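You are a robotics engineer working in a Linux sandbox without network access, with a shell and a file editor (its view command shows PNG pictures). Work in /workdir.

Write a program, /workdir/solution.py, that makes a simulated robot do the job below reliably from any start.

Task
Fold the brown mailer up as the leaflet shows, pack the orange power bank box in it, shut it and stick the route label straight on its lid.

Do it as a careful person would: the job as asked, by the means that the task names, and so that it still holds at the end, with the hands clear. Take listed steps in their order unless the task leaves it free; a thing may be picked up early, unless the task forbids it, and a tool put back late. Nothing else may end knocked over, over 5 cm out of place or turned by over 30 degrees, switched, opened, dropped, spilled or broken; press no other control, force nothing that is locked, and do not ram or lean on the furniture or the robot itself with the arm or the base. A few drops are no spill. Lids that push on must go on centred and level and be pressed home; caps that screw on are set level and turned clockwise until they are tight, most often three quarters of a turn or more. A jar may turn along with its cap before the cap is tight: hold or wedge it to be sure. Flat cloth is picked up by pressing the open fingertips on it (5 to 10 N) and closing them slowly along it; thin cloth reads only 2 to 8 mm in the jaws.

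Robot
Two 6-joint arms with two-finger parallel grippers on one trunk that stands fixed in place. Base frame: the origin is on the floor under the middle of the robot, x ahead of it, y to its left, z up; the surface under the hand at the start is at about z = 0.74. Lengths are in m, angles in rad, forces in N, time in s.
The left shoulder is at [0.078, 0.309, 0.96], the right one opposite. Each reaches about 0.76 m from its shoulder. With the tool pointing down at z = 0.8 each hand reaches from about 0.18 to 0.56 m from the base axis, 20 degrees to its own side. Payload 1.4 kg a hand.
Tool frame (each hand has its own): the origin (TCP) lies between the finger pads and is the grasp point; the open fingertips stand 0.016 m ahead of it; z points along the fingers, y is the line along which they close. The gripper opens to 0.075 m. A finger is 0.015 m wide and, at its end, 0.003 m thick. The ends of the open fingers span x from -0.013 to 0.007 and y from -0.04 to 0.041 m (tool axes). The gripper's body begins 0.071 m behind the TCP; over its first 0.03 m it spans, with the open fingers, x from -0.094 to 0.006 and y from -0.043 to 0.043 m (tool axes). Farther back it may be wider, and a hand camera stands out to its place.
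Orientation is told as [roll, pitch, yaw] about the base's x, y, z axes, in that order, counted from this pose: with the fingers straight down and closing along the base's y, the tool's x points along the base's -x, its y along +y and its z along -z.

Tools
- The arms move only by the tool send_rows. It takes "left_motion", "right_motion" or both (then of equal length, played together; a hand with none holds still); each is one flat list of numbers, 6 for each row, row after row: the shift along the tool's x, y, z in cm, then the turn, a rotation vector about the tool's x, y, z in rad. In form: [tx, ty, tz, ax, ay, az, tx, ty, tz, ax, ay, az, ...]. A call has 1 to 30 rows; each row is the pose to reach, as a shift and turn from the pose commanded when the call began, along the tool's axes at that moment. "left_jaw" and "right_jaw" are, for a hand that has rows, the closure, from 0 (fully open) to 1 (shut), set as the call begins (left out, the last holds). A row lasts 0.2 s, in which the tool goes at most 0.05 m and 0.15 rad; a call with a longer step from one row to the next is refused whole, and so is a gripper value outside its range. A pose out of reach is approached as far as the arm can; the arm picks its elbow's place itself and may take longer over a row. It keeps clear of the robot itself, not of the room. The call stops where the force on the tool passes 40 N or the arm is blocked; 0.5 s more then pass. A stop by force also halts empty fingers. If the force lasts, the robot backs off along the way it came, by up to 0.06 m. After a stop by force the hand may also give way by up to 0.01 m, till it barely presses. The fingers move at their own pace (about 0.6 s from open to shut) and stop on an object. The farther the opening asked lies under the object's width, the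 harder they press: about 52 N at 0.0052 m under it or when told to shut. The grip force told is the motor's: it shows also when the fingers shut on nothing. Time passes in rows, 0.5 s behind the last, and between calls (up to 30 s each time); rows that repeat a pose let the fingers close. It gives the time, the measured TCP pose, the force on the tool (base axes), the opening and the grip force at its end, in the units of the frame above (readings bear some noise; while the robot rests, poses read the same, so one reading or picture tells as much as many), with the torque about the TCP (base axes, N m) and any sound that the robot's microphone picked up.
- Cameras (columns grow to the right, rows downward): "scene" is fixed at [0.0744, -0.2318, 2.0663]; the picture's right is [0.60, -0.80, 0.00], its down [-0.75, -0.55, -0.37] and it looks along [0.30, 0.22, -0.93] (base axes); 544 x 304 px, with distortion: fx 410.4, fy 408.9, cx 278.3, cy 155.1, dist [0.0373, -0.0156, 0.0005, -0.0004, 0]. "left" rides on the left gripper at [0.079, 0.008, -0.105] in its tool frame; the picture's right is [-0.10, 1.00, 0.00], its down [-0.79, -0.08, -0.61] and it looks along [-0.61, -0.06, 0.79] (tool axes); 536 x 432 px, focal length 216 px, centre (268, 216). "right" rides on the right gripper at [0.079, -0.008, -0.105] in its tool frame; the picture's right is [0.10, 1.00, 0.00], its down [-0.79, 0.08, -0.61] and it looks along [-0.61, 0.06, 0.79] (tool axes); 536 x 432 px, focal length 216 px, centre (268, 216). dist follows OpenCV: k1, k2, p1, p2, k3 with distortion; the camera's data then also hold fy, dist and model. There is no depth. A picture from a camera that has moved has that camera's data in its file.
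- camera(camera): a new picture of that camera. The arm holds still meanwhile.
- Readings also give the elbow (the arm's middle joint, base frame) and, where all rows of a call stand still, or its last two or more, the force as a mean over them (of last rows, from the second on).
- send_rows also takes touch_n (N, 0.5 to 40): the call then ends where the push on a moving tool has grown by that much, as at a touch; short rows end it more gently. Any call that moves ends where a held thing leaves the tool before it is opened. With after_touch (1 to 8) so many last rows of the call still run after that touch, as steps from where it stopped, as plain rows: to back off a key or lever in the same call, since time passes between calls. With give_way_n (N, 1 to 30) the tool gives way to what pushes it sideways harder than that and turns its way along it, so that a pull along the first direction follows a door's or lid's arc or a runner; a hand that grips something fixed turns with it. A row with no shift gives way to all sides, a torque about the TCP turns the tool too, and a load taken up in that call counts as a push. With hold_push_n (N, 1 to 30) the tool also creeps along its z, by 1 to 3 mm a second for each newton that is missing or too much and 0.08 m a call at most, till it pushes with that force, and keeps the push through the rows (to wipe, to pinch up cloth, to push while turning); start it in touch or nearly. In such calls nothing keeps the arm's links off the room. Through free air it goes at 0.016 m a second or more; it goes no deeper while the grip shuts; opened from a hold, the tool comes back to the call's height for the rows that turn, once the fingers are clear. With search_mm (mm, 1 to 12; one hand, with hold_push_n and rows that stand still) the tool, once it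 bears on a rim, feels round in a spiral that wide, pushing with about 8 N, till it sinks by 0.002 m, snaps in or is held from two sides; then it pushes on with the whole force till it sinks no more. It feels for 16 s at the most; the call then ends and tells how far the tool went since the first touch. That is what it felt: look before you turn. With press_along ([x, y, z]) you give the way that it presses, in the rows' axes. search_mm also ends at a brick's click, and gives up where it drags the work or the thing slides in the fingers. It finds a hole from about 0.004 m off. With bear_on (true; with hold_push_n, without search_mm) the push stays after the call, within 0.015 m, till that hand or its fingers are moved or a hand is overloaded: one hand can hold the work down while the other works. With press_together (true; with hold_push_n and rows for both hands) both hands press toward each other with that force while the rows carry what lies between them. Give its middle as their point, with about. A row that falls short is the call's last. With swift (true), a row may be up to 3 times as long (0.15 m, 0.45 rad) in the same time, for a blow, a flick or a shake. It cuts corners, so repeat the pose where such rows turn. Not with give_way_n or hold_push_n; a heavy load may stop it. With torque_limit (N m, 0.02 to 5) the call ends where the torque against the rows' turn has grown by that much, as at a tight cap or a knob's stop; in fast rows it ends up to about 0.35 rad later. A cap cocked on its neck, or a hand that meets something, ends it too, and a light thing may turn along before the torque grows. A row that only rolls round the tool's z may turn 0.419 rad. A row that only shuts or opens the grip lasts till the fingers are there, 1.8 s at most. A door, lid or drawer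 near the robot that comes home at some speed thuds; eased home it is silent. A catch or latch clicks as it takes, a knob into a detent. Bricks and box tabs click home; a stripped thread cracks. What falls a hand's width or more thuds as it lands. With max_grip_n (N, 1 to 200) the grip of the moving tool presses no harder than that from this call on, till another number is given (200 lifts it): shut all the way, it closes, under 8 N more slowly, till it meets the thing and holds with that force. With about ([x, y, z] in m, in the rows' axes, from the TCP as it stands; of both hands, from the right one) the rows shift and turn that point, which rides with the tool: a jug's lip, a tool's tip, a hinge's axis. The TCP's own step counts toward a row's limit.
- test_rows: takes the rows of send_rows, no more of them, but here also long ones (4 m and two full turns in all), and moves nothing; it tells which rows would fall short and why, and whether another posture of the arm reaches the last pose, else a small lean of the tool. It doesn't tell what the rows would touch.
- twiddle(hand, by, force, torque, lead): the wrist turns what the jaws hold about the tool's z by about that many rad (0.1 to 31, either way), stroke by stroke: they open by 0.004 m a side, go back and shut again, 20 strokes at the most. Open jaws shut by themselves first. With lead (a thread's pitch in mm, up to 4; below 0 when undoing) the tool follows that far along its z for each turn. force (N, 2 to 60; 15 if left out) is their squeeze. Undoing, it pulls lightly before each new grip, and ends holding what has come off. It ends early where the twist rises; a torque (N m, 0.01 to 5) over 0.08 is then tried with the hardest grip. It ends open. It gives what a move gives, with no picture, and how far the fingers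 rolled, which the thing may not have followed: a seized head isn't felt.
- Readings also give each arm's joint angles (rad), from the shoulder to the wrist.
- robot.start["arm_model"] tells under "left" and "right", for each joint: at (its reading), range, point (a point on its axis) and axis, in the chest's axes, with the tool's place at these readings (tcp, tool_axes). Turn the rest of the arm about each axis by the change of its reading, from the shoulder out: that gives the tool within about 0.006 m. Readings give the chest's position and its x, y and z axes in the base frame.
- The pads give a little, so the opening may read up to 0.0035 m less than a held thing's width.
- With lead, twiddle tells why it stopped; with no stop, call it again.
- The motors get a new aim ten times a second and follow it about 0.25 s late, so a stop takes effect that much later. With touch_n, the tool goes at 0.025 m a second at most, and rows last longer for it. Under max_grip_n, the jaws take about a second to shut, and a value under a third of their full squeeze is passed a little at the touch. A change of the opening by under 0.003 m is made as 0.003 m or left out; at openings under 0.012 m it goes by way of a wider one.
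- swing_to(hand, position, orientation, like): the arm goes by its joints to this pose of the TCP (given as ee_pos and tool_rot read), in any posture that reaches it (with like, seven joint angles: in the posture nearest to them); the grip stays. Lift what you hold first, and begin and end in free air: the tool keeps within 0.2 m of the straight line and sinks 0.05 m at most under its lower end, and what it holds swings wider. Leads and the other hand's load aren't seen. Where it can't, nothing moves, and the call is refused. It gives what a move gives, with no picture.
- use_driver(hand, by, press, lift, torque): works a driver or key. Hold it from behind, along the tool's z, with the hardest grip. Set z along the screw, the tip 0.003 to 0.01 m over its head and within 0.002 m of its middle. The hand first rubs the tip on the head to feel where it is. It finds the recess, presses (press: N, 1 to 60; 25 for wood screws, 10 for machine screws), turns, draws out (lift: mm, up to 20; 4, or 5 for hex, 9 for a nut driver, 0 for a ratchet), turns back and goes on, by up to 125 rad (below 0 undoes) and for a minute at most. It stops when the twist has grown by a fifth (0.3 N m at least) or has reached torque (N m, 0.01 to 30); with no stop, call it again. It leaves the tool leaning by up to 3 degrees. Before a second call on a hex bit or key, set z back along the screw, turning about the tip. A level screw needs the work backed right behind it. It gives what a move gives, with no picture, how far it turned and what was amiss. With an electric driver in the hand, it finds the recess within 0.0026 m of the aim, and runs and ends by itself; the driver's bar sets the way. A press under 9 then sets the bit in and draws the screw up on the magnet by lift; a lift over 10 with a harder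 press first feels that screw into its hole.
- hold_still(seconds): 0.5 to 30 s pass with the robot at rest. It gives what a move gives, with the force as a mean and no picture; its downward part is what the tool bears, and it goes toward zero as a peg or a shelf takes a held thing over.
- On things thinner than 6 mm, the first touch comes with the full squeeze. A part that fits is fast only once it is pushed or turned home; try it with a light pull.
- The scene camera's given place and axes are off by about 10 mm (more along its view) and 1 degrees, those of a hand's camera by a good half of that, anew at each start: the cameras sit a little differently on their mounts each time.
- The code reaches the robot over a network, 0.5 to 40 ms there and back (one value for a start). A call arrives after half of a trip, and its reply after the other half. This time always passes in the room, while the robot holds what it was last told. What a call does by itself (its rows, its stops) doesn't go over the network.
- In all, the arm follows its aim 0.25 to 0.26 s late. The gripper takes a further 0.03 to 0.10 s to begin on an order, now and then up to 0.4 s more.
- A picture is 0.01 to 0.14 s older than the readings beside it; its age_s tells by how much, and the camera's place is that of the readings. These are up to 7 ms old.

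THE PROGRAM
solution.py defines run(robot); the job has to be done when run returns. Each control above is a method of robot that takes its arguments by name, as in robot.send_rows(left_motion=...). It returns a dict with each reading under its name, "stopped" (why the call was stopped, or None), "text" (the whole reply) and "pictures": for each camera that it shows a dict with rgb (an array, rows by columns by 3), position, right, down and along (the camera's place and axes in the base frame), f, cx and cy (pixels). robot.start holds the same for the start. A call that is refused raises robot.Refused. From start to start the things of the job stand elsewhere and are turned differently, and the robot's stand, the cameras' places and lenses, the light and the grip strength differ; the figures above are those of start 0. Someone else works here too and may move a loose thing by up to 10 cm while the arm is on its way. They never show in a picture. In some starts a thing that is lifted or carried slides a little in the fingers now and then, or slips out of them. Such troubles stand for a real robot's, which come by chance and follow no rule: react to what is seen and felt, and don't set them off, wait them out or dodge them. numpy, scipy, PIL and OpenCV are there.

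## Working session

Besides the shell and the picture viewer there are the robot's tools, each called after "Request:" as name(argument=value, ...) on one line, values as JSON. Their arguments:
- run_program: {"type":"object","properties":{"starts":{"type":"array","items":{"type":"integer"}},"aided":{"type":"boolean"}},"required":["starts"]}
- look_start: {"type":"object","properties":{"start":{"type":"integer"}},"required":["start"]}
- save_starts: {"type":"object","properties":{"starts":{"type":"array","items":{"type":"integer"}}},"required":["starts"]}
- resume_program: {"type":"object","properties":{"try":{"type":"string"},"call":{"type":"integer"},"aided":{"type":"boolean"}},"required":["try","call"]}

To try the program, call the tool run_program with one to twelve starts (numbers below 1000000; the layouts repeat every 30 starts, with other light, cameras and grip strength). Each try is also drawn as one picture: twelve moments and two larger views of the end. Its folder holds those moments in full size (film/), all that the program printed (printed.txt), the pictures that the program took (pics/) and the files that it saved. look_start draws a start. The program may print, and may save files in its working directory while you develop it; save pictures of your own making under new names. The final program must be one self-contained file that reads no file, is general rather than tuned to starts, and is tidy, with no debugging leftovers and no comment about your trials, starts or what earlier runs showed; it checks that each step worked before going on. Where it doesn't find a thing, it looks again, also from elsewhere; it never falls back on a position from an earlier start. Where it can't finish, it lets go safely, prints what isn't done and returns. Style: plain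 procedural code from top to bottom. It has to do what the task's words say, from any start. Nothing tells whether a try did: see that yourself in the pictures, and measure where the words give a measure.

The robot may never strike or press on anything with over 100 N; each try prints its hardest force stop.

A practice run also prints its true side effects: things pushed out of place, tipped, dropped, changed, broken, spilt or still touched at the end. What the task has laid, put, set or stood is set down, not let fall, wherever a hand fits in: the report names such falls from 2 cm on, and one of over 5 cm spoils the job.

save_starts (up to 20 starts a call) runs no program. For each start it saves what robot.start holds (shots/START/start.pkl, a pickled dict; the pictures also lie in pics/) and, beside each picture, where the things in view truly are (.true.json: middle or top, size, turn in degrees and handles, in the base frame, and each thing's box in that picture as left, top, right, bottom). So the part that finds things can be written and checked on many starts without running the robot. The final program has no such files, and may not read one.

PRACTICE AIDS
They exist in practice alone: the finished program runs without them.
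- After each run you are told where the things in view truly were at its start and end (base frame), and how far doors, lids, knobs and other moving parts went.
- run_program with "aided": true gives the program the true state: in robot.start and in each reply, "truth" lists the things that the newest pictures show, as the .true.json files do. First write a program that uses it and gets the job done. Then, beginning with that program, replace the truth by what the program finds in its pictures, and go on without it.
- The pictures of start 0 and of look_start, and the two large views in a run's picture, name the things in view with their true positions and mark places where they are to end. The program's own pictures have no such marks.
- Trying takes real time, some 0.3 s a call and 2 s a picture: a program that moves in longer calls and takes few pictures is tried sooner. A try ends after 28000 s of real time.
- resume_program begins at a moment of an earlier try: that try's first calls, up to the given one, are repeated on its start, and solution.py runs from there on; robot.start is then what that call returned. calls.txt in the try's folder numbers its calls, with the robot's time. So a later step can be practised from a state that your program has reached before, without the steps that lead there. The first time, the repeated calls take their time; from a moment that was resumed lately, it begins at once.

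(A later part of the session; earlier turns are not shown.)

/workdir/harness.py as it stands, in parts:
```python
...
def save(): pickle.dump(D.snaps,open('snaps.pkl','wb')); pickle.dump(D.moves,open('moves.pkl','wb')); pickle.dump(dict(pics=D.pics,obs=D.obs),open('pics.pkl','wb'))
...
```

Request:
run_program(starts=[211,222,233,244,255,266,277,288])

```text
start 211: the program ran to its end; ended at 1238 s after 764 calls; force stops 0; side effects: none; picture: runs/111_start211/film.png
truly, at the start (base frame, m): brown mailer middle [0.452, 0.021, 0.741], turned 172.0 degrees; orange power bank box middle [0.334, 0.255, 0.755], turned 118.0 degrees; brown mailer inside top [0.452, 0.017, 0.743], turned 172.0 degrees; route label middle [0.536, -0.284, 0.815], turned -67.0 degrees; brown mailer right front ear middle [0.356, 0.114, 0.741], turned to -0.0 degrees (shut 90.0, open 0.0); brown mailer right inner wall middle [0.271, 0.046, 0.741], turned to -0.0 degrees (shut 90.0, open 0.0); brown mailer right wall top middle [0.303, 0.041, 0.741], turned to -0.0 degrees (shut 90.0, open 0.0); brown mailer right outer wall middle [0.335, 0.037, 0.741], turned to -0.0 degrees (shut 90.0, open 0.0); brown mailer front wall middle [0.463, 0.101, 0.741], turned to 0.0 degrees (shut 90.0, open 0.0); brown mailer right back ear middle [0.335, -0.043, 0.741], turned to 0.0 degrees (shut 90.0, open 0.0); brown mailer back wall middle [0.441, -0.059, 0.741], turned to -0.0 degrees (shut 90.0, open 0.0); brown mailer left front ear middle [0.569, 0.086, 0.741], turned to -0.0 degrees (shut 90.0, open 0.0); brown mailer tuck flap middle [0.421, -0.213, 0.741], turned to -0.0 degrees (shut 90.0, open 0.0); brown mailer right lid wing middle [0.333, -0.125, 0.741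], turned to 0.0 degrees (shut 90.0, open 0.0); brown mailer left outer wall middle [0.569, 0.006, 0.741], turned to -0.0 degrees (shut 90.0, open 0.0); label feeder middle [0.579, -0.266, 0.777], turned -67.0 degrees
truly, at the end (base frame, m): brown mailer middle [0.281, 0.046, 0.741], turned -15.0 degrees; orange power bank box middle [0.279, 0.046, 0.758], turned 160.0 degrees; brown mailer inside top [0.282, 0.05, 0.743], turned -15.0 degrees; route label middle [0.536, -0.284, 0.815], turned -67.0 degrees; brown mailer left lid wing middle [0.215, 0.095, 0.851], turned to 92.1 degrees (shut 90.0, open 0.0); brown mailer lid middle [0.294, 0.096, 0.85], turned to 0.3 degrees (shut 90.0, open 0.0); brown mailer tuck flap middle [0.288, 0.073, 0.911], turned to 65.3 degrees (shut 90.0, open 0.0)
truly, parts that move: brown mailer right front ear turns from 90 (shut) to 0 (open) degrees: -0 at the start, -7 to 162.9 on the way, 89.4 at the end; brown mailer right inner wall turns from 90 (shut) to 0 (open) degrees: -0 at the start, -0 to 109.5 on the way, 97.3 at the end; brown mailer right wall top turns from 90 (shut) to 0 (open) degrees: -0 at the start, -0 to 99.1 on the way, 82 at the end; brown mailer right outer wall turns from 90 (shut) to 0 (open) degrees: -0 at the start, -0 to 90.5 on the way, 89.6 at the end; brown mailer front wall turns from 90 (shut) to 0 (open) degrees: 0 at the start, 0 to 139.8 on the way, 89.6 at the end; brown mailer right back ear turns from 90 (shut) to 0 (open) degrees: 0 at the start, -75.9 to 164.9 on the way, 89.5 at the end; brown mailer back wall turns from 90 (shut) to 0 (open) degrees: -0 at the start, -0.1 to 160.3 on the way, 89.8 at the end; brown mailer left front ear turns from 90 (shut) to 0 (open) degrees: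 -0 at the start, -7 to 164.4 on the way, 89.4 at the end
shut_lid went wrong: the lid has not stayed shut
shut_lid went wrong: the lid has not stayed shut
shut_lid went wrong: the lid has not stayed shut
carry_by_side went wrong: the left hand cannot reach its goal
carry_by_side went wrong: the left hand cannot reach its goal
carry_by_side went wrong: the left hand cannot reach its goal
carry_by_side went wrong: the left hand cannot reach its goal
carry_by_side went wrong: the left hand cannot reach its goal
carry_by_side went wrong: the left hand cannot reach its goal
carry_by_side went wrong: the left hand cannot reach its goal
carry_by_side went wrong: the left hand cannot reach its goal
Not done: the mailer is not packed and shut

start 222: the program ran to its end; ended at 1052 s after 606 calls; force stops 0; side effects: none; picture: runs/111_start222/film.png
truly, at the start (base frame, m): brown mailer middle [0.447, -0.013, 0.741], turned 81.0 degrees; orange power bank box middle [0.505, 0.279, 0.755], turned 37.0 degrees; brown mailer inside top [0.443, -0.013, 0.743], turned 81.0 degrees; route label middle [0.428, -0.401, 0.815], turned -54.0 degrees; brown mailer left lid wing middle [0.274, -0.086, 0.741], turned to 0.0 degrees (shut 90.0, open 0.0); brown mailer left back ear middle [0.352, -0.107, 0.741], turned to 0.0 degrees (shut 90.0, open 0.0); brown mailer left wall top middle [0.425, -0.162, 0.741], turned to -0.0 degrees (shut 90.0, open 0.0); brown mailer left outer wall middle [0.43, -0.13, 0.741], turned to -0.0 degrees (shut 90.0, open 0.0); brown mailer left inner wall middle [0.42, -0.194, 0.741], turned to -0.0 degrees (shut 90.0, open 0.0); brown mailer lid middle [0.289, 0.011, 0.741], turned to -0.0 degrees (shut 90.0, open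 0.0); brown mailer back wall middle [0.367, -0.001, 0.741], turned to -0.0 degrees (shut 90.0, open 0.0); brown mailer tuck flap middle [0.214, 0.022, 0.741], turned to -0.0 degrees (shut 90.0, open 0.0); brown mailer left front ear middle [0.51, -0.131, 0.741], turned to -0.0 degrees (shut 90.0, open 0.0); brown mailer right lid wing middle [0.303, 0.108, 0.741], turned to 0.0 degrees (shut 90.0, open 0.0); label feeder middle [0.465, -0.374, 0.777], turned -54.0 degrees; brown mailer front wall middle [0.527, -0.025, 0.741], turned to 0.0 degrees (shut 90.0, open 0.0)
truly, at the end (base frame, m): route label middle [0.432, 0.105, 0.8], turned -82.0 degrees; label feeder middle [0.465, -0.374, 0.777], turned -54.0 degrees; brown mailer left wall top middle [0.416, 0.211, 0.801], turned to 82.3 degrees (shut 90.0, open 0.0); brown mailer left outer wall middle [0.415, 0.214, 0.771], turned to 89.6 degrees (shut 90.0, open 0.0); brown mailer left inner wall middle [0.416, 0.207, 0.773], turned to 97.0 degrees (shut 90.0, open 0.0); brown mailer left lid wing middle [0.418, 0.202, 0.777], turned to 90.3 degrees (shut 90.0, open 0.0)
truly, parts that move: brown mailer left lid wing turns from 90 (shut) to 0 (open) degrees: 0 at the start, 0 to 152.7 on the way, 90.3 at the end; brown mailer left back ear turns from 90 (shut) to 0 (open) degrees: 0 at the start, -77.3 to 158.6 on the way, 89.5 at the end; brown mailer left wall top turns from 90 (shut) to 0 (open) degrees: -0 at the start, -0 to 99.4 on the way, 82.3 at the end; brown mailer left outer wall turns from 90 (shut) to 0 (open) degrees: -0 at the start, -0 to 90.4 on the way, 89.6 at the end; brown mailer left inner wall turns from 90 (shut) to 0 (open) degrees: -0 at the start, -0 to 110.7 on the way, 97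 at the end; brown mailer lid turns from 90 (shut) to 0 (open) degrees: -0 at the start, -49.1 to 91.5 on the way, 91.4 at the end; brown mailer back wall turns from 90 (shut) to 0 (open) degrees: -0 at the start, -0.6 to 160.7 on the way, 91.2 at the end; brown mailer tuck flap turns from 90 (shut) to 0 (open) degrees: -0 at the start, -5.2 to 114.6 on the way, 88.1 at the end
The label lies 1 mm and 1 degrees off its place.
Done.

start 233: the program ran to its end; ended at 1124 s after 674 calls; force stops 2, the hardest at 42 N; side effects: none; picture: runs/111_start233/film.png
truly, at the start (base frame, m): brown mailer middle [0.374, 0.12, 0.741], turned -128.0 degrees; orange power bank box middle [0.465, 0.417, 0.755], turned -120.0 degrees; brown mailer inside top [0.377, 0.118, 0.743], turned -128.0 degrees; route label middle [0.411, -0.183, 0.815], turned -125.0 degrees; brown mailer right inner wall middle [0.262, -0.025, 0.741], turned to -0.0 degrees (shut 90.0, open 0.0); brown mailer right wall top middle [0.282, 0.001, 0.741], turned to -0.0 degrees (shut 90.0, open 0.0); brown mailer right outer wall middle [0.302, 0.027, 0.741], turned to -0.0 degrees (shut 90.0, open 0.0); brown mailer right back ear middle [0.371, -0.014, 0.741], turned to 0.0 degrees (shut 90.0, open 0.0); brown mailer right front ear middle [0.245, 0.084, 0.741], turned to -0.0 degrees (shut 90.0, open 0.0); brown mailer left front ear middle [0.376, 0.254, 0.741], turned to -0.0 degrees (shut 90.0, open 0.0); brown mailer right lid wing middle [0.441, -0.056, 0.741], turned to 0.0 degrees (shut 90.0, open 0.0); brown mailer front wall middle [0.31, 0.169, 0.741], turned to 0.0 degrees (shut 90.0, open 0.0); brown mailer back wall middle [0.438, 0.07, 0.741], turned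 to -0.0 degrees (shut 90.0, open 0.0); brown mailer left outer wall middle [0.446, 0.213, 0.741], turned to -0.0 degrees (shut 90.0, open 0.0); brown mailer left wall top middle [0.466, 0.239, 0.741], turned to -0.0 degrees (shut 90.0, open 0.0); brown mailer left inner wall middle [0.486, 0.265, 0.741], turned to -0.0 degrees (shut 90.0, open 0.0)
truly, at the end (base frame, m): route label middle [0.435, 0.11, 0.8], turned -82.0 degrees; brown mailer left wall top middle [0.419, 0.215, 0.801], turned to 83.5 degrees (shut 90.0, open 0.0); brown mailer left inner wall middle [0.419, 0.212, 0.773], turned to 95.7 degrees (shut 90.0, open 0.0); label feeder middle [0.449, -0.209, 0.777], turned -125.0 degrees
truly, parts that move: brown mailer right inner wall turns from 90 (shut) to 0 (open) degrees: -0 at the start, -0 to 110.2 on the way, 97.8 at the end; brown mailer right wall top turns from 90 (shut) to 0 (open) degrees: -0 at the start, -0 to 99.5 on the way, 81.5 at the end; brown mailer right outer wall turns from 90 (shut) to 0 (open) degrees: -0 at the start, -0 to 90.4 on the way, 89.6 at the end; brown mailer right back ear turns from 90 (shut) to 0 (open) degrees: 0 at the start, -78.9 to 152.6 on the way, 89.5 at the end; brown mailer right front ear turns from 90 (shut) to 0 (open) degrees: -0 at the start, -8.4 to 162.8 on the way, 89.4 at the end; brown mailer left front ear turns from 90 (shut) to 0 (open) degrees: -0 at the start, -8.4 to 156.5 on the way, 89.4 at the end; brown mailer right lid wing turns from 90 (shut) to 0 (open) degrees: 0 at the start, 0 to 150.5 on the way, 89 at the end; brown mailer front wall turns from 90 (shut) to 0 (open) degrees: 0 at the start, 0 to 140.5 on the way, 89.2 at the end
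pinch_front went wrong: the arm fell short of a pose
back_off went wrong: the arm fell short of a pose
back_off went wrong: the arm fell short of a pose
back_off went wrong: the arm fell short of a pose
carry_by_front went wrong: stopped in row 4 (left hand): the force on the tool passed its limit at 40 N (the readings are from after the stop); the commanded pose is now the measured one
fold_back went wrong: stopped in row 1 (left hand): the force on the tool passed its limit at 42 N (the readings are from after the stop); the commanded pose is now the measured one
The label lies 2 mm and 1 degrees off its place.
Done.

start 244: the program ran to its end; ended at 969 s after 564 calls; force stops 0; side effects: none; picture: runs/111_start244/film.png
truly, at the start (base frame, m): brown mailer middle [0.494, -0.008, 0.741], turned 40.0 degrees; orange power bank box middle [0.501, 0.357, 0.755], turned -143.0 degrees; brown mailer inside top [0.492, -0.005, 0.743], turned 40.0 degrees; route label middle [0.421, -0.354, 0.815], turned -77.0 degrees; brown mailer left inner wall middle [0.354, -0.125, 0.741], turned to -0.0 degrees (shut 90.0, open 0.0); brown mailer left wall top middle [0.379, -0.105, 0.741], turned to -0.0 degrees (shut 90.0, open 0.0); brown mailer left outer wall middle [0.404, -0.084, 0.741], turned to -0.0 degrees (shut 90.0, open 0.0); brown mailer left front ear middle [0.463, -0.138, 0.741], turned to -0.0 degrees (shut 90.0, open 0.0); brown mailer left lid wing middle [0.316, 0.052, 0.741], turned to 0.0 degrees (shut 90.0, open 0.0); brown mailer tuck flap middle [0.342, 0.173, 0.741], turned to -0.0 degrees (shut 90.0, open 0.0); brown mailer lid middle [0.391, 0.115, 0.741], turned to -0.0 degrees (shut 90.0, open 0.0); label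 feeder middle [0.466, -0.344, 0.777], turned -77.0 degrees; brown mailer left back ear middle [0.361, -0.016, 0.741], turned to 0.0 degrees (shut 90.0, open 0.0); brown mailer back wall middle [0.442, 0.055, 0.741], turned to -0.0 degrees (shut 90.0, open 0.0); brown mailer right lid wing middle [0.466, 0.179, 0.741], turned to 0.0 degrees (shut 90.0, open 0.0); brown mailer front wall middle [0.546, -0.069, 0.741], turned to 0.0 degrees (shut 90.0, open 0.0)
truly, at the end (base frame, m): route label middle [0.434, 0.107, 0.8], turned -82.0 degrees; label feeder middle [0.466, -0.344, 0.777], turned -77.0 degrees; brown mailer left wall top middle [0.419, 0.215, 0.801], turned to 81.4 degrees (shut 90.0, open 0.0); brown mailer left inner wall middle [0.42, 0.211, 0.773], turned to 97.8 degrees (shut 90.0, open 0.0)
truly, parts that move: brown mailer left inner wall turns from 90 (shut) to 0 (open) degrees: -0 at the start, -0 to 110.1 on the way, 97.8 at the end; brown mailer left wall top turns from 90 (shut) to 0 (open) degrees: -0 at the start, -0 to 99.5 on the way, 81.4 at the end; brown mailer left outer wall turns from 90 (shut) to 0 (open) degrees: -0 at the start, -0 to 90.4 on the way, 89.6 at the end; brown mailer left front ear turns from 90 (shut) to 0 (open) degrees: -0 at the start, -6.3 to 155.2 on the way, 89.5 at the end; brown mailer left lid wing turns from 90 (shut) to 0 (open) degrees: 0 at the start, 0 to 154.7 on the way, 91.4 at the end; brown mailer tuck flap turns from 90 (shut) to 0 (open) degrees: -0 at the start, -4.6 to 115.4 on the way, 88.1 at the end; brown mailer lid turns from 90 (shut) to 0 (open) degrees: -0 at the start, -46.6 to 91.5 on the way, 91.5 at the end; brown mailer left back ear turns from 90 (shut) to 0 (open) degrees: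 0 at the start, -77.8 to 152.8 on the way, 89.5 at the end
The label lies 3 mm and 1 degrees off its place.
Done.

start 255: the program ran to its end; ended at 1381 s after 809 calls; force stops 0; side effects: none; picture: runs/111_start255/film.png
truly, at the start (base frame, m): brown mailer middle [0.533, 0.051, 0.741], turned 101.0 degrees; orange power bank box middle [0.46, 0.42, 0.755], turned -104.0 degrees; brown mailer inside top [0.529, 0.05, 0.743], turned 101.0 degrees; route label middle [0.678, -0.298, 0.815], turned -93.0 degrees; brown mailer right inner wall middle [0.498, 0.23, 0.741], turned to -0.0 degrees (shut 90.0, open 0.0); brown mailer left lid wing middle [0.395, -0.077, 0.741], turned to 0.0 degrees (shut 90.0, open 0.0); brown mailer right lid wing middle [0.357, 0.116, 0.741], turned to 0.0 degrees (shut 90.0, open 0.0); brown mailer right wall top middle [0.504, 0.199, 0.741], turned to -0.0 degrees (shut 90.0, open 0.0)
truly, at the end (base frame, m): route label middle [0.451, 0.089, 0.8], turned -81.0 degrees; brown mailer left wall top middle [0.435, 0.196, 0.801], turned to 82.2 degrees (shut 90.0, open 0.0); brown mailer left outer wall middle [0.435, 0.2, 0.771], turned to 89.6 degrees (shut 90.0, open 0.0); brown mailer left inner wall middle [0.436, 0.193, 0.773], turned to 97.1 degrees (shut 90.0, open 0.0); brown mailer left lid wing middle [0.438, 0.187, 0.777], turned to 93.5 degrees (shut 90.0, open 0.0)
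truly, parts that move: brown mailer right inner wall turns from 90 (shut) to 0 (open) degrees: -0 at the start, -0 to 110.3 on the way, 98.3 at the end; brown mailer left lid wing turns from 90 (shut) to 0 (open) degrees: 0 at the start, 0 to 158.4 on the way, 93.5 at the end; brown mailer right lid wing turns from 90 (shut) to 0 (open) degrees: 0 at the start, -0.8 to 152.8 on the way, 90.3 at the end; brown mailer right wall top turns from 90 (shut) to 0 (open) degrees: -0 at the start, -0 to 99.2 on the way, 80.9 at the end; brown mailer right outer wall turns from 90 (shut) to 0 (open) degrees: -0 at the start, -0.1 to 90.4 on the way, 89.6 at the end; brown mailer right back ear turns from 90 (shut) to 0 (open) degrees: 0 at the start, -75.5 to 162.4 on the way, 89.5 at the end; brown mailer right front ear turns from 90 (shut) to 0 (open) degrees: -0 at the start, -6.8 to 165.7 on the way, 89.5 at the end; brown mailer back wall turns from 90 (shut) to 0 (open) degrees: -0 at the start, -0.7 to 160.2 on the way, 91.3 at the end
raise_back went wrong: stopped in row 16 (left hand): the arm was blocked; the commanded pose is now the measured one
raise_back went wrong: stopped in row 16 (left hand): the arm was blocked; the commanded pose is now the measured one
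carry_by_front went wrong: the left hand has no free way
pack_bank went wrong: the power bank box is not where it was
The label lies 3 mm and 0 degrees off its place.
Done.

start 266: the program ran to its end; ended at 991 s after 591 calls; force stops 0; side effects: none; picture: runs/111_start266/film.png
truly, at the start (base frame, m): brown mailer middle [0.424, -0.05, 0.741], turned 28.0 degrees; orange power bank box middle [0.565, 0.209, 0.755], turned 43.0 degrees; brown mailer inside top [0.422, -0.046, 0.743], turned 28.0 degrees; route label middle [0.432, -0.438, 0.815], turned -62.0 degrees; label feeder middle [0.472, -0.417, 0.777], turned -62.0 degrees; brown mailer tuck flap middle [0.314, 0.16, 0.741], turned to -0.0 degrees (shut 90.0, open 0.0); brown mailer right lid wing middle [0.437, 0.139, 0.741], turned to 0.0 degrees (shut 90.0, open 0.0); brown mailer lid middle [0.349, 0.093, 0.741], turned to -0.0 degrees (shut 90.0, open 0.0)
truly, at the end (base frame, m): route label middle [0.431, 0.107, 0.8], turned -82.0 degrees; label feeder middle [0.472, -0.417, 0.777], turned -62.0 degrees; brown mailer left wall top middle [0.417, 0.214, 0.801], turned to 82.5 degrees (shut 90.0, open 0.0); brown mailer left outer wall middle [0.416, 0.217, 0.771], turned to 89.6 degrees (shut 90.0, open 0.0); brown mailer left inner wall middle [0.417, 0.21, 0.773], turned to 96.7 degrees (shut 90.0, open 0.0); brown mailer left lid wing middle [0.419, 0.204, 0.777], turned to 94.8 degrees (shut 90.0, open 0.0)
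truly, parts that move: brown mailer tuck flap turns from 90 (shut) to 0 (open) degrees: -0 at the start, -5 to 110.4 on the way, 88.1 at the end; brown mailer right lid wing turns from 90 (shut) to 0 (open) degrees: 0 at the start, 0 to 152.5 on the way, 90.1 at the end; brown mailer lid turns from 90 (shut) to 0 (open) degrees: -0 at the start, -44.7 to 91.5 on the way, 91.5 at the end; brown mailer left front ear turns from 90 (shut) to 0 (open) degrees: -0 at the start, -6.6 to 159.7 on the way, 89.4 at the end; brown mailer left inner wall turns from 90 (shut) to 0 (open) degrees: -0 at the start, -0 to 111.3 on the way, 96.7 at the end; brown mailer right back ear turns from 90 (shut) to 0 (open) degrees: 0 at the start, -77.3 to 158.8 on the way, 89.5 at the end; brown mailer back wall turns from 90 (shut) to 0 (open) degrees: -0 at the start, -3.9 to 160.7 on the way, 91.2 at the end; brown mailer right wall top turns from 90 (shut) to 0 (open) degrees: -0 at the start, -0 to 99.3 on the way, 81.2 at the end
The label lies 2 mm and 0 degrees off its place.
Done.

start 277: the program ran to its end; ended at 996 s after 578 calls; force stops 0; side effects: none; picture: runs/111_start277/film.png
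truly, at the start (base frame, m): brown mailer middle [0.474, 0.016, 0.741], turned -40.0 degrees; orange power bank box middle [0.337, 0.327, 0.755], turned -91.0 degrees; brown mailer inside top [0.477, 0.019, 0.743], turned -40.0 degrees; route label middle [0.498, -0.277, 0.815], turned -53.0 degrees; brown mailer left inner wall middle [0.334, 0.134, 0.741], turned to -0.0 degrees (shut 90.0, open 0.0); brown mailer left wall top middle [0.359, 0.113, 0.741], turned to -0.0 degrees (shut 90.0, open 0.0); brown mailer left outer wall middle [0.384, 0.092, 0.741], turned to -0.0 degrees (shut 90.0, open 0.0); brown mailer left back ear middle [0.443, 0.146, 0.741], turned to 0.0 degrees (shut 90.0, open 0.0); brown mailer left front ear middle [0.341, 0.024, 0.741], turned to -0.0 degrees (shut 90.0, open 0.0); brown mailer left lid wing middle [0.502, 0.202, 0.741], turned to 0.0 degrees (shut 90.0, open 0.0); brown mailer back wall middle [0.526, 0.078, 0.741], turned to -0.0 degrees (shut 90.0, open 0.0); brown mailer front wall middle [0.422, -0.046, 0.741], turned to 0.0 degrees (shut 90.0, open 0.0); brown mailer lid middle [0.577, 0.139, 0.741], turned to -0.0 degrees (shut 90.0, open 0.0); label feeder middle [0.535, -0.25, 0.777], turned -53.0 degrees; brown mailer tuck flap middle [0.626, 0.197, 0.741], turned to -0.0 degrees (shut 90.0, open 0.0); brown mailer right back ear middle [0.608, 0.008, 0.741], turned to 0.0 degrees (shut 90.0, open 0.0)
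truly, at the end (base frame, m): route label middle [0.431, 0.107, 0.8], turned -84.0 degrees; brown mailer left wall top middle [0.419, 0.215, 0.801], turned to 81.5 degrees (shut 90.0, open 0.0); brown mailer left outer wall middle [0.419, 0.218, 0.771], turned to 89.6 degrees (shut 90.0, open 0.0); brown mailer left inner wall middle [0.42, 0.211, 0.773], turned to 97.7 degrees (shut 90.0, open 0.0); brown mailer left lid wing middle [0.422, 0.206, 0.777], turned to 93.1 degrees (shut 90.0, open 0.0)
truly, parts that move: brown mailer left inner wall turns from 90 (shut) to 0 (open) degrees: -0 at the start, -0 to 109.3 on the way, 97.7 at the end; brown mailer left wall top turns from 90 (shut) to 0 (open) degrees: -0 at the start, -0 to 99.4 on the way, 81.5 at the end; brown mailer left outer wall turns from 90 (shut) to 0 (open) degrees: -0 at the start, -0 to 90.5 on the way, 89.6 at the end; brown mailer left back ear turns from 90 (shut) to 0 (open) degrees: 0 at the start, -78.9 to 153.2 on the way, 89.5 at the end; brown mailer left front ear turns from 90 (shut) to 0 (open) degrees: -0 at the start, -7.2 to 158.5 on the way, 89.4 at the end; brown mailer left lid wing turns from 90 (shut) to 0 (open) degrees: 0 at the start, 0 to 157.2 on the way, 93.1 at the end; brown mailer back wall turns from 90 (shut) to 0 (open) degrees: -0 at the start, -0 to 161.4 on the way, 91.2 at the end; brown mailer front wall turns from 90 (shut) to 0 (open) degrees: 0 at the start, 0 to 140 on the way, 89.2 at the end
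The label lies 4 mm and 1 degrees off its place.
Done.

start 288: the program ran to its end; ended at 1033 s after 597 calls; force stops 0; side effects: none; picture: runs/111_start288/film.png
truly, at the start (base frame, m): brown mailer middle [0.509, -0.08, 0.741], turned 78.0 degrees; orange power bank box middle [0.498, 0.252, 0.755], turned -160.0 degrees; brown mailer inside top [0.505, -0.079, 0.743], turned 78.0 degrees; route label middle [0.529, -0.36, 0.815], turned -112.0 degrees; brown mailer left lid wing middle [0.332, -0.144, 0.741], turned to 0.0 degrees (shut 90.0, open 0.0); brown mailer left back ear middle [0.409, -0.169, 0.741], turned to 0.0 degrees (shut 90.0, open 0.0); brown mailer lid middle [0.352, -0.048, 0.741], turned to -0.0 degrees (shut 90.0, open 0.0); brown mailer tuck flap middle [0.278, -0.032, 0.741], turned to -0.0 degrees (shut 90.0, open 0.0); brown mailer back wall middle [0.43, -0.064, 0.741], turned to -0.0 degrees (shut 90.0, open 0.0); brown mailer left outer wall middle [0.485, -0.196, 0.741], turned to -0.0 degrees (shut 90.0, open 0.0); brown mailer left wall top middle [0.479, -0.228, 0.741], turned to -0.0 degrees (shut 90.0, open 0.0); brown mailer left inner wall middle [0.472, -0.259, 0.741], turned to -0.0 degrees (shut 90.0, open 0.0); brown mailer right lid wing middle [0.372, 0.049, 0.741], turned to 0.0 degrees (shut 90.0, open 0.0); brown mailer right back ear middle [0.453, 0.041, 0.741], turned to 0.0 degrees (shut 90.0, open 0.0); brown mailer left front ear middle [0.565, -0.202, 0.741], turned to -0.0 degrees (shut 90.0, open 0.0); brown mailer front wall middle [0.588, -0.097, 0.741], turned to 0.0 degrees (shut 90.0, open 0.0)
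truly, at the end (base frame, m): route label middle [0.457, 0.098, 0.8], turned -90.0 degrees; brown mailer left wall top middle [0.455, 0.207, 0.801], turned to 81.7 degrees (shut 90.0, open 0.0); label feeder middle [0.572, -0.377, 0.777], turned -112.0 degrees; brown mailer left inner wall middle [0.455, 0.203, 0.773], turned to 97.5 degrees (shut 90.0, open 0.0)
truly, parts that move: brown mailer left lid wing turns from 90 (shut) to 0 (open) degrees: 0 at the start, 0 to 152.5 on the way, 90.2 at the end; brown mailer left back ear turns from 90 (shut) to 0 (open) degrees: 0 at the start, -78.9 to 159.8 on the way, 89.5 at the end; brown mailer lid turns from 90 (shut) to 0 (open) degrees: -0 at the start, -45.3 to 91.5 on the way, 91.4 at the end; brown mailer tuck flap turns from 90 (shut) to 0 (open) degrees: -0 at the start, -5 to 115.2 on the way, 88.1 at the end; brown mailer back wall turns from 90 (shut) to 0 (open) degrees: -0 at the start, -0 to 161.8 on the way, 91.2 at the end; brown mailer left outer wall turns from 90 (shut) to 0 (open) degrees: -0 at the start, -0 to 90.4 on the way, 89.6 at the end; brown mailer left wall top turns from 90 (shut) to 0 (open) degrees: -0 at the start, -0 to 99.5 on the way, 81.7 at the end; brown mailer left inner wall turns from 90 (shut) to 0 (open) degrees: -0 at the start, -0 to 107.7 on the way, 97.5 at the end
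The label lies 2 mm and 1 degrees off its place.
Done.
```

```bash
cd /workdir && cp solution.py tmp/solution_111.py; ls runs/111_start211 runs/111_start211/pics | head -120; cat src/l_lid.py
```

```text
runs/111_start211:
calls.txt
film
film.png
pics
printed.txt
solution.py

runs/111_start211/pics:
000_left.json
000_left.png
000_right.json
000_right.png
000_scene.json
000_scene.png
006_scene.json
006_scene.png
007_scene.json
007_scene.png
008_scene.json
008_scene.png
009_scene.json
009_scene.png
010_scene.json
010_scene.png
015_left.json
015_left.png
019_left.json
019_left.png
023_left.json
023_left.png
027_left.json
027_left.png
031_left.json
031_left.png
035_left.json
035_left.png
039_left.json
039_left.png
043_left.json
043_left.png
046_left.json
046_left.png
050_left.json
050_left.png
057_right.json
057_right.png
061_right.json
061_right.png
065_right.json
065_right.png
069_right.json
069_right.png
073_right.json
073_right.png
077_right.json
077_right.png
080_right.json
080_right.png
084_right.json
084_right.png
087_right.json
087_right.png
091_right.json
091_right.png
093_scene.json
093_scene.png
094_scene.json
094_scene.png
095_scene.json
095_scene.png
096_scene.json
096_scene.png
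097_scene.json
097_scene.png
098_scene.json
098_scene.png
099_left.json
099_left.png
100_right.json
100_right.png
102_left.json
102_left.png
104_left.json
104_left.png
115_left.json
115_left.png
117_scene.json
117_scene.png
118_left.json
118_left.png
128_scene.json
128_scene.png
129_left.json
129_left.png
131_scene.json
131_scene.png
132_left.json
132_left.png
143_scene.json
143_scene.png
144_left.json
144_left.png
146_scene.json
146_scene.png
147_left.json
147_left.png
158_scene.json
158_scene.png
159_left.json
159_left.png
161_scene.json
161_scene.png
162_left.json
162_left.png
172_scene.json
172_scene.png
173_left.json
173_left.png
175_scene.json
# ---------------------------------------------------------------- the wings, the tuck flap and the lid
# One hand holds the lid by its tuck flap, and so folds that, while the other pushes a wing in.

LID = 99.7
SHUT = {'lid': 90.5, 'tuck': 88}
# Shutting: the angles of the lid and the tuck flap, how far up the flap it is pushed, and how hard each of them.
SHUTTING = ((14, 67, 29, 0, 1), (25, 73, 31, 0, 1.8), (35, 85, 34, 0, 2.7), (42, 98, 37, 1, 3.4),
            (45, 108, 39, 2, 4), (46, 115, 40, 2.8, 4.5), (47, 115, 40, 2.9, 4.5), (54, 115, 40, 3.3, 4.5),
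            (62, 113, 40, 3.6, 4.3), (70, 108, 28, 3.5, 4))


def aimed(m, hand, p, bearing, rise, roll, push=(0, 0, 0)):
    """A shut fingertip at p. The hand stands toward a bearing in the mailer's frame, and its wrist is rolled so far."""
    fingers = -rotated(m.box[:3, :3], cos(rise) * (cos(bearing) * X + sin(bearing) * Y) + sin(rise) * Z)
    wrist = p - fingers * (TIP[2] + LINKS[5, 2]) - S.arm[hand].foot[:3, 3]
    return way(p, pointing(fingers, np.cross(np.cross(Z, wrist), fingers), roll), push=push)


def tuck_way(m, along, side, lean, tuck, lid, press=0, height=28):
    """Gripping the tuck flap, with it and the lid at some angles, and pressing the mailer onto the table."""
    grip = way(along * Y + LID * ray(lid) + height * ray(lid + tuck), across(lid + tuck, side, lean),
               push=-press * (cos(lid) * X + 0.6 * sin(lid) * Z))
    return placed(crease_frame(m, 'lid'), [grip])[0]


def beside_tuck(m, along, side, lean, tuck, lid):
    return shifted(tuck_way(m, along, side, lean, tuck, lid, height=58), back=8 + np.abs(lean) / 3)


def tuck_ways(m, slant, lid, tuck, **grip):
    begin = m.folds['tuck'] + 1.2 * slant, m.folds['lid'] - 0.2 * slant
    ways = [beside_tuck(m, **grip, tuck=begin[0], lid=begin[1]), tuck_way(m, **grip, tuck=begin[0], lid=begin[1])]
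    for share in np.linspace(0, 1, 6):
        angles = mix(m.folds['tuck'] + slant, tuck, share), mix(m.folds['lid'], lid, share)
        press = np.minimum(min(6.5, 25 * share), 4.6 / np.maximum(0.3, sin(sum(angles))))
        ways.append(tuck_way(m, **grip, tuck=angles[0], lid=angles[1], press=press))
    return ways


def untuck_ways(m, last, lid, tuck, **grip):
    """Easing the tuck flap back before it is let go; the last time, the lid is pulled up on the way."""
    rest = 0.735 * tuck - 18
    angles = [(85, -3, 4.5), (68, 12, 3.5), (58, 28, 2), (62, 8, 1)] if last else [(rest + 20, lid, 4), (rest, lid, 0)]
    return [tuck_way(m, **grip, tuck=a, lid=b, press=press) for a, b, press in angles] + [
        beside_tuck(m, **grip, tuck=angles[-1][0], lid=angles[-1][1])]


def plan_tuck(m, mark):
    hand, last = OTHER[WORKER[mark]], m.folds['wing' + OPPOSITE[mark]] > 70

    def rooms(slant, **k):
        ways = tuck_ways(m, slant, **k)
        return [ease(hand, ways + untuck_ways(m, last, **k), 10, blocks_of(m, 'front', 'outer')),
                ease(hand, ways[:2], 70, blocks_of(m, 'wing', 'lid', 'tuck')), 60 - 1.3 * np.abs(slant[:, 0]),
                ease(hand, ways[-1:], 3, blocks_of(folded(m, {'lid': -16}), 'wing', 'lid'))]
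    return search(rooms, 14, along=(-35, 0, 35), side=[1, -1], lean=(-60, 0, 60), slant=(-20, 5, 38), lid=(-22, -16, -10),
                  tuck=(104, 108, 112) if last else (60, 90, 105))


def wing_ways(m, mark, bearing_out, rise_out, roll_out, bearing, rise, roll):
    sign, T, begin = SIGN[mark], m.poses['lid'], min(m.folds['wing' + mark], 30)
    root = apply(T, [sign * 76.8, 166, 1.5])

    def toward(angle):
        return T[:3, :3] @ (sign * cos(angle) * X + sin(angle) * Z)

    def at(p, share, push=(0, 0, 0)):
        return aimed(m, WORKER[mark], root + p, 90 - sign * (90 + mix(bearing_out, bearing, share)),
                     mix(rise_out, rise, share), mix(roll_out, roll, share), push)

    return [at(far * toward(begin) + behind * toward(begin - 90), 0) for far, behind in ((85, 24), (38, 20))] + [
        at(35 * toward(angle) + 6 * toward(angle - 90), np.clip((angle - 30) / 110, 0, 1), toward(angle + 90) * angle / 70)
        for angle in [(begin + 40) / 2, *np.linspace(40, 155, 6)]]


def plan_wing(m, mark, holding):
    """`holding` is how the other hand holds the tuck flap."""
    m = folded(m, {name: holding[name] for name in ('lid', 'tuck')})
    around = (blocks_of(m, 'lid', 'tuck', 'outer', 'top', 'front'),
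              stance_at(OTHER[WORKER[mark]], tuck_ways(m, **holding)[-1:], 3))
    return search(lambda **k: [ease(WORKER[mark], wing_ways(m, mark, **k), 0, *around) + 4,
                               35 - abs(k['roll'] - k['roll_out'])[:, 0] / 5],
                  14, bearing_out=(-25, -5, 8), rise_out=(10, 30, 60), roll_out=(-110, 0, 110),
                  bearing=(0, 20, 50), rise=(0, 20, 50), roll=(-110, 0, 110))


def hold_tuck(hand, holding):
    """Grip the tuck flap, fold it, and lean the lid back by it."""
    park(OTHER[hand])
    ways = approach(hand, lambda m: tuck_ways(m, **holding), 70)
    S.unsure = {'lid': holding['lid'], 'tuck': 55}
    move({hand: ways[:2]}, 60)
    move({hand: ways[2:3]}, 30, {hand: 25})
    grasp(hand, 25, 1, 6)
    move({hand: ways[3:]}, 70)
    S.mailer = folded(S.mailer, {name: holding[name] for name in ('lid', 'tuck')})


def release_tuck(hand, held, last, slant, **holding):
    ways = untuck_ways(held, last, **holding)
    move({hand: ways[:-1]}, 60)
    set_jaws(hand, 24, 200)
    S.arm[hand].busy = False
    move({hand: ways[-1:]})
    return {'tuck': (0.735 * holding['tuck'] - 17, 8), 'lid': (4 if last else -16, 7)}


def fold_wing(mark):
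    hand, holder, name = WORKER[mark], OTHER[WORKER[mark]], 'wing' + mark
    holding, last = agreed(plan_tuck(S.mailer, mark)), S.mailer.folds['wing' + OPPOSITE[mark]] > 70
    hold_tuck(holder, holding)
    held, k = S.mailer, agreed(plan_wing(S.mailer, mark, holding))
    reach(hand, wing_ways(S.mailer, mark, **k), 0)
    observe({'lid': (holding['lid'], 5)}, 7)
    ways = wing_ways(S.mailer, mark, **k)
    S.unsure[name] = 85
    move({hand: ways[:5]}, 70)
    drive({hand: ways[5:] + ways[-1:]}, 10)
    wait(7)
    move({hand: [ways[7], ways[6], shifted(ways[5]), shifted(ways[5], 45 * SIGN[mark] * S.mailer.box[:3, 0])]}, 70)
    observe(release_tuck(holder, held, last, **holding) | {name: (85, 20)}, 5, HANDS)


def open_lid():
    """Bend back a lid that has sprung half open, for another try at shutting it."""
    mark, plan = max(((mark, plan_tuck(S.mailer, mark)) for mark in SIGN), key=lambda choice: choice[1].merit)
    hand, holding = OTHER[WORKER[mark]], agreed(plan)
    hold_tuck(hand, holding)
    wait(8)
    observe(release_tuck(hand, S.mailer, True, **holding) | {'lid': (20, 10)}, 10, HANDS)


def touching(w, normal, off=0):
    """A waypoint in the middle of the card, shifted so that the shut fingertips just meet its face, or keep off it."""
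    reach_out = np.abs(normal @ w.R[..., :2]) @ [5, 2.8]
    return way(w.p + (CARD / 2 + off + reach_out[..., None]) * normal, w.R, push=w.push)


def heel_room(w, normal):
    """How far the fingers keep from a face that their tips touch, 25 mm behind those."""
    x, y, z = np.moveaxis(normal @ w.R, -1, 0)
    return -25 * z - 20 * np.maximum(x, 0) - 4 * np.abs(y)


def lid_ways(m, bearing, rise, roll):
    """The left fingertip follows the lid down, holds it against the other hand's push, and at last presses it home."""
    F, begin = crease_frame(m, 'lid'), m.folds['lid']
    steps = [(max(lid, begin), 43, push, 0 if push else 7 - lid / 9) for lid, _, _, push, _ in SHUTTING]
    return [touching(aimed(m, 'left', apply(F, 30 * Y + far * ray(lid)), bearing, rise, roll,
                           push * F[:3, :3] @ ray(lid + 90)), F[:3, :3] @ ray(lid - 90), off)
            for lid, far, push, off in [(begin, 43, 0, 16), *steps, (80, 47, 4, 0), (90, 50, 8, -2)]]


def tuck_in_ways(m, bearing, rise, roll):
    """The right fingertip pulls the lid down by its tuck flap, and bends that in till it is past the front wall."""
    F, begin = crease_frame(m, 'lid'), (m.folds['lid'], m.folds['tuck'])
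    steps = [(max(lid, begin[0]), tuck, far, push, 0) for lid, tuck, far, _, push in SHUTTING]
    ways = [touching(aimed(m, 'right', apply(F, 12 * Y + LID * ray(lid) + far * ray(lid + tuck)), bearing, rise, roll,
                           push * F[:3, :3] @ ray(lid + tuck + 90)), F[:3, :3] @ ray(lid + tuck - 90), off)
            for lid, tuck, far, push, off in [(*begin, 28, 0, 18), (*begin, 28, 0, 1), *steps]]
    return ways + [shifted(ways[-1], 22 * Z - 30 * m.box[:3, 1])]


def plan_shutting(m):
    stages = [blocks_of(folded(m, {'lid': lid, 'tuck': tuck})) for lid, tuck in
              ((m.folds['lid'], m.folds['tuck']), SHUTTING[1][:2], SHUTTING[-2][:2], (90, 90))]

    def left_rooms(**k):
        ways = lid_ways(m, **k)
        return [ease('left', ways)] + [ease('left', [ways[i]], 0, blocks) for i, blocks in zip((0, 2, -4, -1), stages)]

    def right_rooms(**k):
        ways, others = tuck_in_ways(m, **k), lid_ways(m, **left.options)
        return [ease('right', ways), 3 * heel_room(ways[1], -m.poses['tuck'][:3, 2])] + [
            ease('right', [ways[i]], 0, blocks, stance_at('left', [others[j]], 0))
            for i, j, blocks in zip((1, 3, -3), (0, 2, -4), stages)]

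    left = search(left_rooms, bearing=(110, 165, 200), rise=(25, 50, 70), roll=(-110, 0, 110))
    right = search(right_rooms, bearing=(-80, -55, -25), rise=(35, 46, 65), roll=(-110, 0, 110))
    return SimpleNamespace(room=min(left.room, right.room), options=(left.options, right.options))


def shut_lid():
    left, right = agreed(plan_shutting(S.mailer))
    reach('left', lid_ways(S.mailer, **left), 0)
    S.arm['left'].busy = True
    tucking = approach('right', lambda m: tuck_in_ways(m, **right), 0)
    S.arm['right'].busy = True
    following, before = lid_ways(S.mailer, **left), S.mailer.folds
    S.unsure = {'lid': 25, 'tuck': 75}
    move({'left': following[:1], 'right': tucking[:2]}, 50)
    drive({'left': following[1:4], 'right': tucking[2:5]}, 14, 40)
    observe({'lid': (32, 7), 'tuck': (88, 8)}, guesses=[before])
    if S.mailer.folds['lid'] < 19:
        raise Failed('the lid has not followed')
    following, tucking = lid_ways(S.mailer, **left), tuck_in_ways(S.mailer, **right)
    S.unsure = {'lid': 75, 'tuck': 75}
    drive({'left': following[4:-2], 'right': tucking[5:-1]}, 14, 40)
    move({'left': following[-2:-1], 'right': tucking[-1:]}, 40)
    move({'left': following[-1:]}, 30)
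    wait(8)
    move({'left': [shifted(following[-1], 55 * Z)]})
    S.arm['left'].busy = S.arm['right'].busy = False
    check_lid()


def check_lid():
    """Look at the lid from the side: it springs up unless its flap is tucked in."""
    S.mailer, S.unsure = folded(S.mailer, sprung(SHUT)), {'lid': 75, 'tuck': 75}
    take_best_view(HANDS, folded(S.mailer, {'lid': 82, 'tuck': 88}), {'lid': 8}, 28)
    observe({'lid': (72, 18), 'tuck': (75, 14)}, 8, guesses=[SHUT, {'lid': 10, 'tuck': 62}])
    if S.mailer.folds['lid'] < 80:
        raise Failed('the lid has not stayed shut')
    S.fixed |= SHUT | {'wing+': 90, 'wing-': 90}


def station_for_lid():
    def plan_wings(m, mark):
        m = folded(m, {'wing+': 90, 'tuck': 48, 'lid': -16}) if mark == '-' else m
        holding = plan_tuck(m, mark)
        return min(holding, plan_wing(m, mark, holding.options), key=lambda plan: plan.room)

    ready = {'wing+': 90, 'wing-': 90, 'tuck': 62, 'lid': 5}
    planners = [lambda m: plan_shutting(folded(m, ready)), lambda m: plan_label(folded(m, ready | SHUT))]
    planners += [functools.partial(plan_wings, mark=mark) for mark in SIGN if S.mailer.folds['wing' + mark] < 70]
    if not S.packed:
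        planners.append(lambda m: best_hand(plan_packing, m)[1])
    return station(S.mailer, np.array([425, 130, -82]), planners)


def work_on_lid():
    if S.mailer.folds['lid'] > 80 and S.packed and S.tries[check_lid] < 3:
        return attempt(check_lid)
    if S.mailer.folds['lid'] > 33 and S.packed and S.failed_step != open_lid:
        return attempt(open_lid)
    if not S.packed or S.failed_step or S.last_step == open_lid:
        goal = station_for_lid()
        if goal is not S.mailer.box:
            return attempt(carry_by_side, goal)
    if S.arm['left'].busy:
        return attempt(let_go, 'left', 30, 65)
    if not S.packed:
        return attempt(pack_bank)
    for mark in SIGN:
        if S.mailer.folds['wing' + mark] <= 70:
            return attempt(fold_wing, mark)
    attempt(shut_lid)
```

View /workdir/runs/111_start211/film.png

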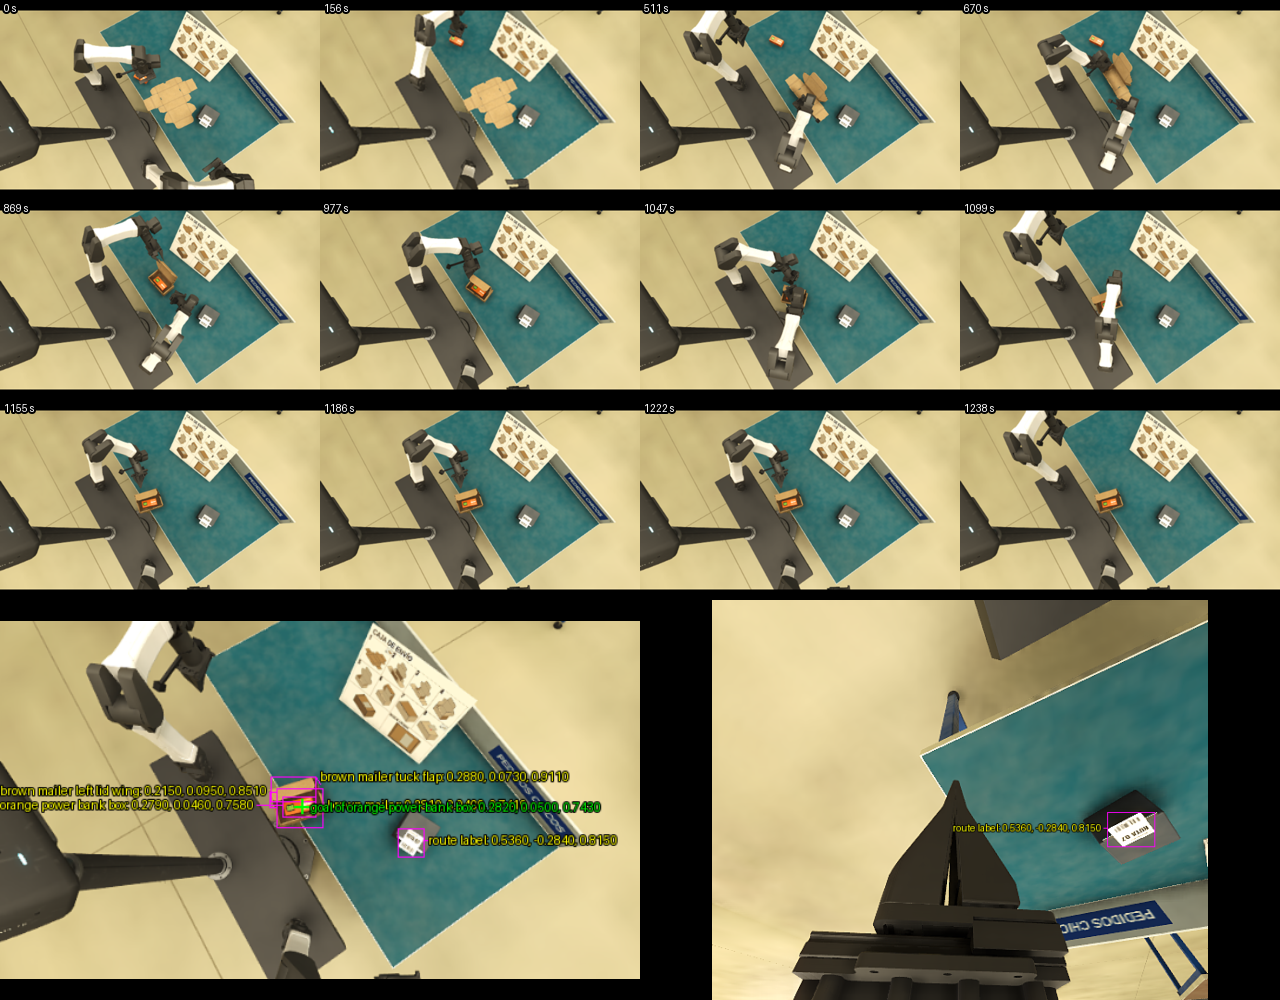

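```bash
cd /workdir && ls runs/111_start211/pics | grep png | awk -F_ '$1>=470' | tr '\n' ' '; echo; sed -n '500,640p' runs/111_start211/calls.txt | cut -c1-110 | awk 'NR%1==0' | head -150; cat tmp/pv.py
```

```text
495_scene.png 496_left.png 497_right.png 501_scene.png 502_left.png 508_left.png 510_left.png 516_scene.png 517_left.png 523_left.png 524_scene.png 525_left.png 527_scene.png 528_left.png 535_scene.png 536_left.png 537_right.png 550_scene.png 551_left.png 552_right.png 555_scene.png 556_right.png 563_scene.png 564_left.png 565_right.png 578_scene.png 579_left.png 580_right.png 583_scene.png 584_left.png 585_right.png 590_scene.png 591_left.png 592_right.png 605_scene.png 606_left.png 607_right.png 615_scene.png 616_left.png 617_right.png 621_scene.png 622_left.png 625_scene.png 626_left.png 627_right.png 632_scene.png 633_left.png 634_right.png 647_scene.png 648_left.png 649_right.png 656_scene.png 657_left.png 658_right.png 662_scene.png 663_left.png 666_scene.png 667_left.png 668_right.png 673_scene.png 674_left.png 675_right.png 688_scene.png 689_left.png 690_right.png 697_scene.png 698_left.png 699_right.png 703_scene.png 704_right.png 711_scene.png 712_right.png 715_scene.png 716_left.png 722_scene.png 723_left.png 726_scene.png 727_left.png 733_scene.png 734_left.png 737_scene.png 738_left.png 744_scene.png 745_left.png 748_scene.png 749_left.png 755_scene.png 756_left.png 759_scene.png 760_left.png 766_scene.png 767_left.png 770_scene.png 771_left.png 777_scene.png 778_left.png 781_scene.png 782_left.png 788_scene.png 789_left.png 792_scene.png 793_left.png 
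500 842.1 s send_rows
501 842.1 s camera
502 842.1 s camera
503 842.2 s camera
504 845.5 s send_rows
505 846.7 s send_rows
506 847.8 s send_rows
507 848.9 s send_rows
508 849.9 s send_rows
509 850.7 s send_rows
510 858.2 s hold_still
511 861.1 s send_rows
512 863.7 s send_rows
513 864.6 s send_rows
514 865.7 s send_rows
515 868.8 s send_rows
516 868.8 s camera
517 868.8 s camera
518 868.9 s camera
519 874.0 s send_rows
520 876.9 s send_rows
521 877.0 s camera
522 877.0 s camera
523 878.9 s send_rows
524 880.1 s send_rows
525 882.3 s send_rows
526 883.4 s hold_still
527 887.3 s send_rows
528 891.5 s send_rows
529 891.5 s camera
530 891.5 s camera
531 891.6 s camera
532 894.7 s send_rows
533 895.8 s send_rows
534 896.7 s send_rows
535 897.6 s send_rows
536 898.6 s send_rows
537 899.3 s send_rows
538 906.8 s hold_still
539 909.3 s send_rows
540 912.5 s send_rows
541 913.4 s send_rows
542 914.5 s send_rows
543 917.6 s send_rows
544 917.6 s camera
545 917.6 s camera
546 917.7 s camera
547 923.1 s send_rows
548 927.1 s send_rows
549 927.1 s camera
550 927.1 s camera
551 927.2 s camera
552 928.6 s send_rows
553 929.8 s send_rows
554 931.1 s send_rows
555 932.4 s send_rows
556 932.4 s camera
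557 932.5 s camera
558 932.5 s camera
559 934.4 s send_rows
560 935.3 s send_rows
561 936.2 s send_rows
562 936.9 s send_rows
563 937.8 s send_rows
564 938.8 s send_rows
565 939.5 s send_rows
566 941.2 s send_rows
567 942.1 s send_rows
568 950.6 s hold_still
569 952.1 s send_rows
570 955.1 s send_rows
571 955.2 s camera
572 955.2 s camera
573 955.2 s camera
574 957.1 s send_rows
575 957.8 s send_rows
576 959.3 s send_rows
577 960.0 s send_rows
578 961.0 s send_rows
579 962.5 s send_rows
580 964.5 s send_rows
581 964.6 s camera
582 964.6 s camera
583 964.6 s camera
584 968.9 s send_rows
585 973.4 s send_rows
586 976.9 s send_rows
587 976.9 s camera
588 976.9 s camera
589 982.3 s send_rows
590 987.5 s send_rows
591 987.5 s camera
592 987.6 s camera
593 987.6 s camera
594 989.1 s send_rows
595 990.3 s send_rows
596 991.6 s send_rows
597 992.9 s send_rows
598 992.9 s camera
599 993.0 s camera
600 993.0 s camera
601 994.9 s send_rows
602 996.0 s send_rows
603 996.7 s send_rows
604 997.5 s send_rows
605 998.4 s send_rows
606 999.3 s send_rows
607 1000.0 s send_rows
608 1001.6 s send_rows
609 1002.5 s send_rows
610 1011.0 s hold_still
611 1012.3 s send_rows
612 1015.0 s send_rows
613 1015.0 s camera
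614 1015.0 s camera
615 1015.1 s camera
616 1016.9 s send_rows
617 1017.6 s send_rows
618 1018.4 s send_rows
619 1019.1 s send_rows
620 1020.6 s send_rows
621 1023.3 s send_rows
622 1023.3 s camera
623 1023.3 s camera
624 1023.4 s camera
625 1027.6 s send_rows
626 1033.4 s send_rows
627 1037.0 s send_rows
628 1037.0 s camera
629 1037.0 s camera
630 1042.5 s send_rows
631 1047.3 s send_rows
632 1047.3 s camera
633 1047.4 s camera
634 1047.4 s camera
635 1048.9 s send_rows
636 1049.9 s send_rows
637 1051.2 s send_rows
638 1052.5 s send_rows
639 1052.5 s camera
640 1052.6 s camera
"""pv.py run call... : pictures of a run"""
import sys,pickle,cv2,numpy as np
from PIL import Image,ImageDraw
P=pickle.load(open(f'/workdir/runs/{sys.argv[1]}/pics.pkl','rb'))['pics']; W=[]
for n in map(int,sys.argv[2:]):
    p=min(P,key=lambda p:abs(p['n']-n)); im=Image.fromarray(cv2.imdecode(p['picture']['rgb'],1))
    if p['camera']=='scene':
        T=p['T']; c=np.array(p['truth']['brown mailer']['centre'])*1e3; l=(c-T[:3,3])@T[:3,:3]; u=(l[:2]/l[2]*p['picture']['f']+[p['picture']['cx'],p['picture']['cy']]).astype(int)
        im=im.crop((u[0]-89,u[1]-72,u[0]+89,u[1]+72)).resize((536,432),Image.BICUBIC)
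    else: im=im.rotate(180)
    ImageDraw.Draw(im).text((3,3),f"{p['n']} {p['camera']}",fill=(255,255,0)); W.append(im)
c=min(3,len(W)); O=Image.new('RGB',(536*c,432*((len(W)+c-1)//c)))
for i,a in enumerate(W): O.paste(a,(i%c*536,i//c*432))
O.save('/workdir/tmp/a.png')
```

```bash
cd /workdir && cat > tmp/pu.py <<'E'
"""pu.py RUN_startS name... : pictures of an unaided run"""
import sys,glob
from PIL import Image,ImageDraw
W=[]
for n in sys.argv[2:]:
    f=glob.glob(f'/workdir/runs/{sys.argv[1]}/pics/{int(n):03d}_*.png')[0]; im=Image.open(f).convert('RGB')
    if 'scene' in f: im=im.crop((200,70,378,214)).resize((536,432),Image.BICUBIC)
    else: im=im.rotate(180)
    ImageDraw.Draw(im).text((3,3),f.split('/')[-1],fill=(255,255,0)); W.append(im)
c=min(3,len(W)); O=Image.new('RGB',(536*c,432*((len(W)+c-1)//c)))
for i,a in enumerate(W): O.paste(a,(i%c*536,i//c*432))
O.save('/workdir/tmp/a.png')
E
python tmp/pu.py 111_start211 583 584 585 590 591 592 605 606 607 615 616 617
```

```text
(no output)
```

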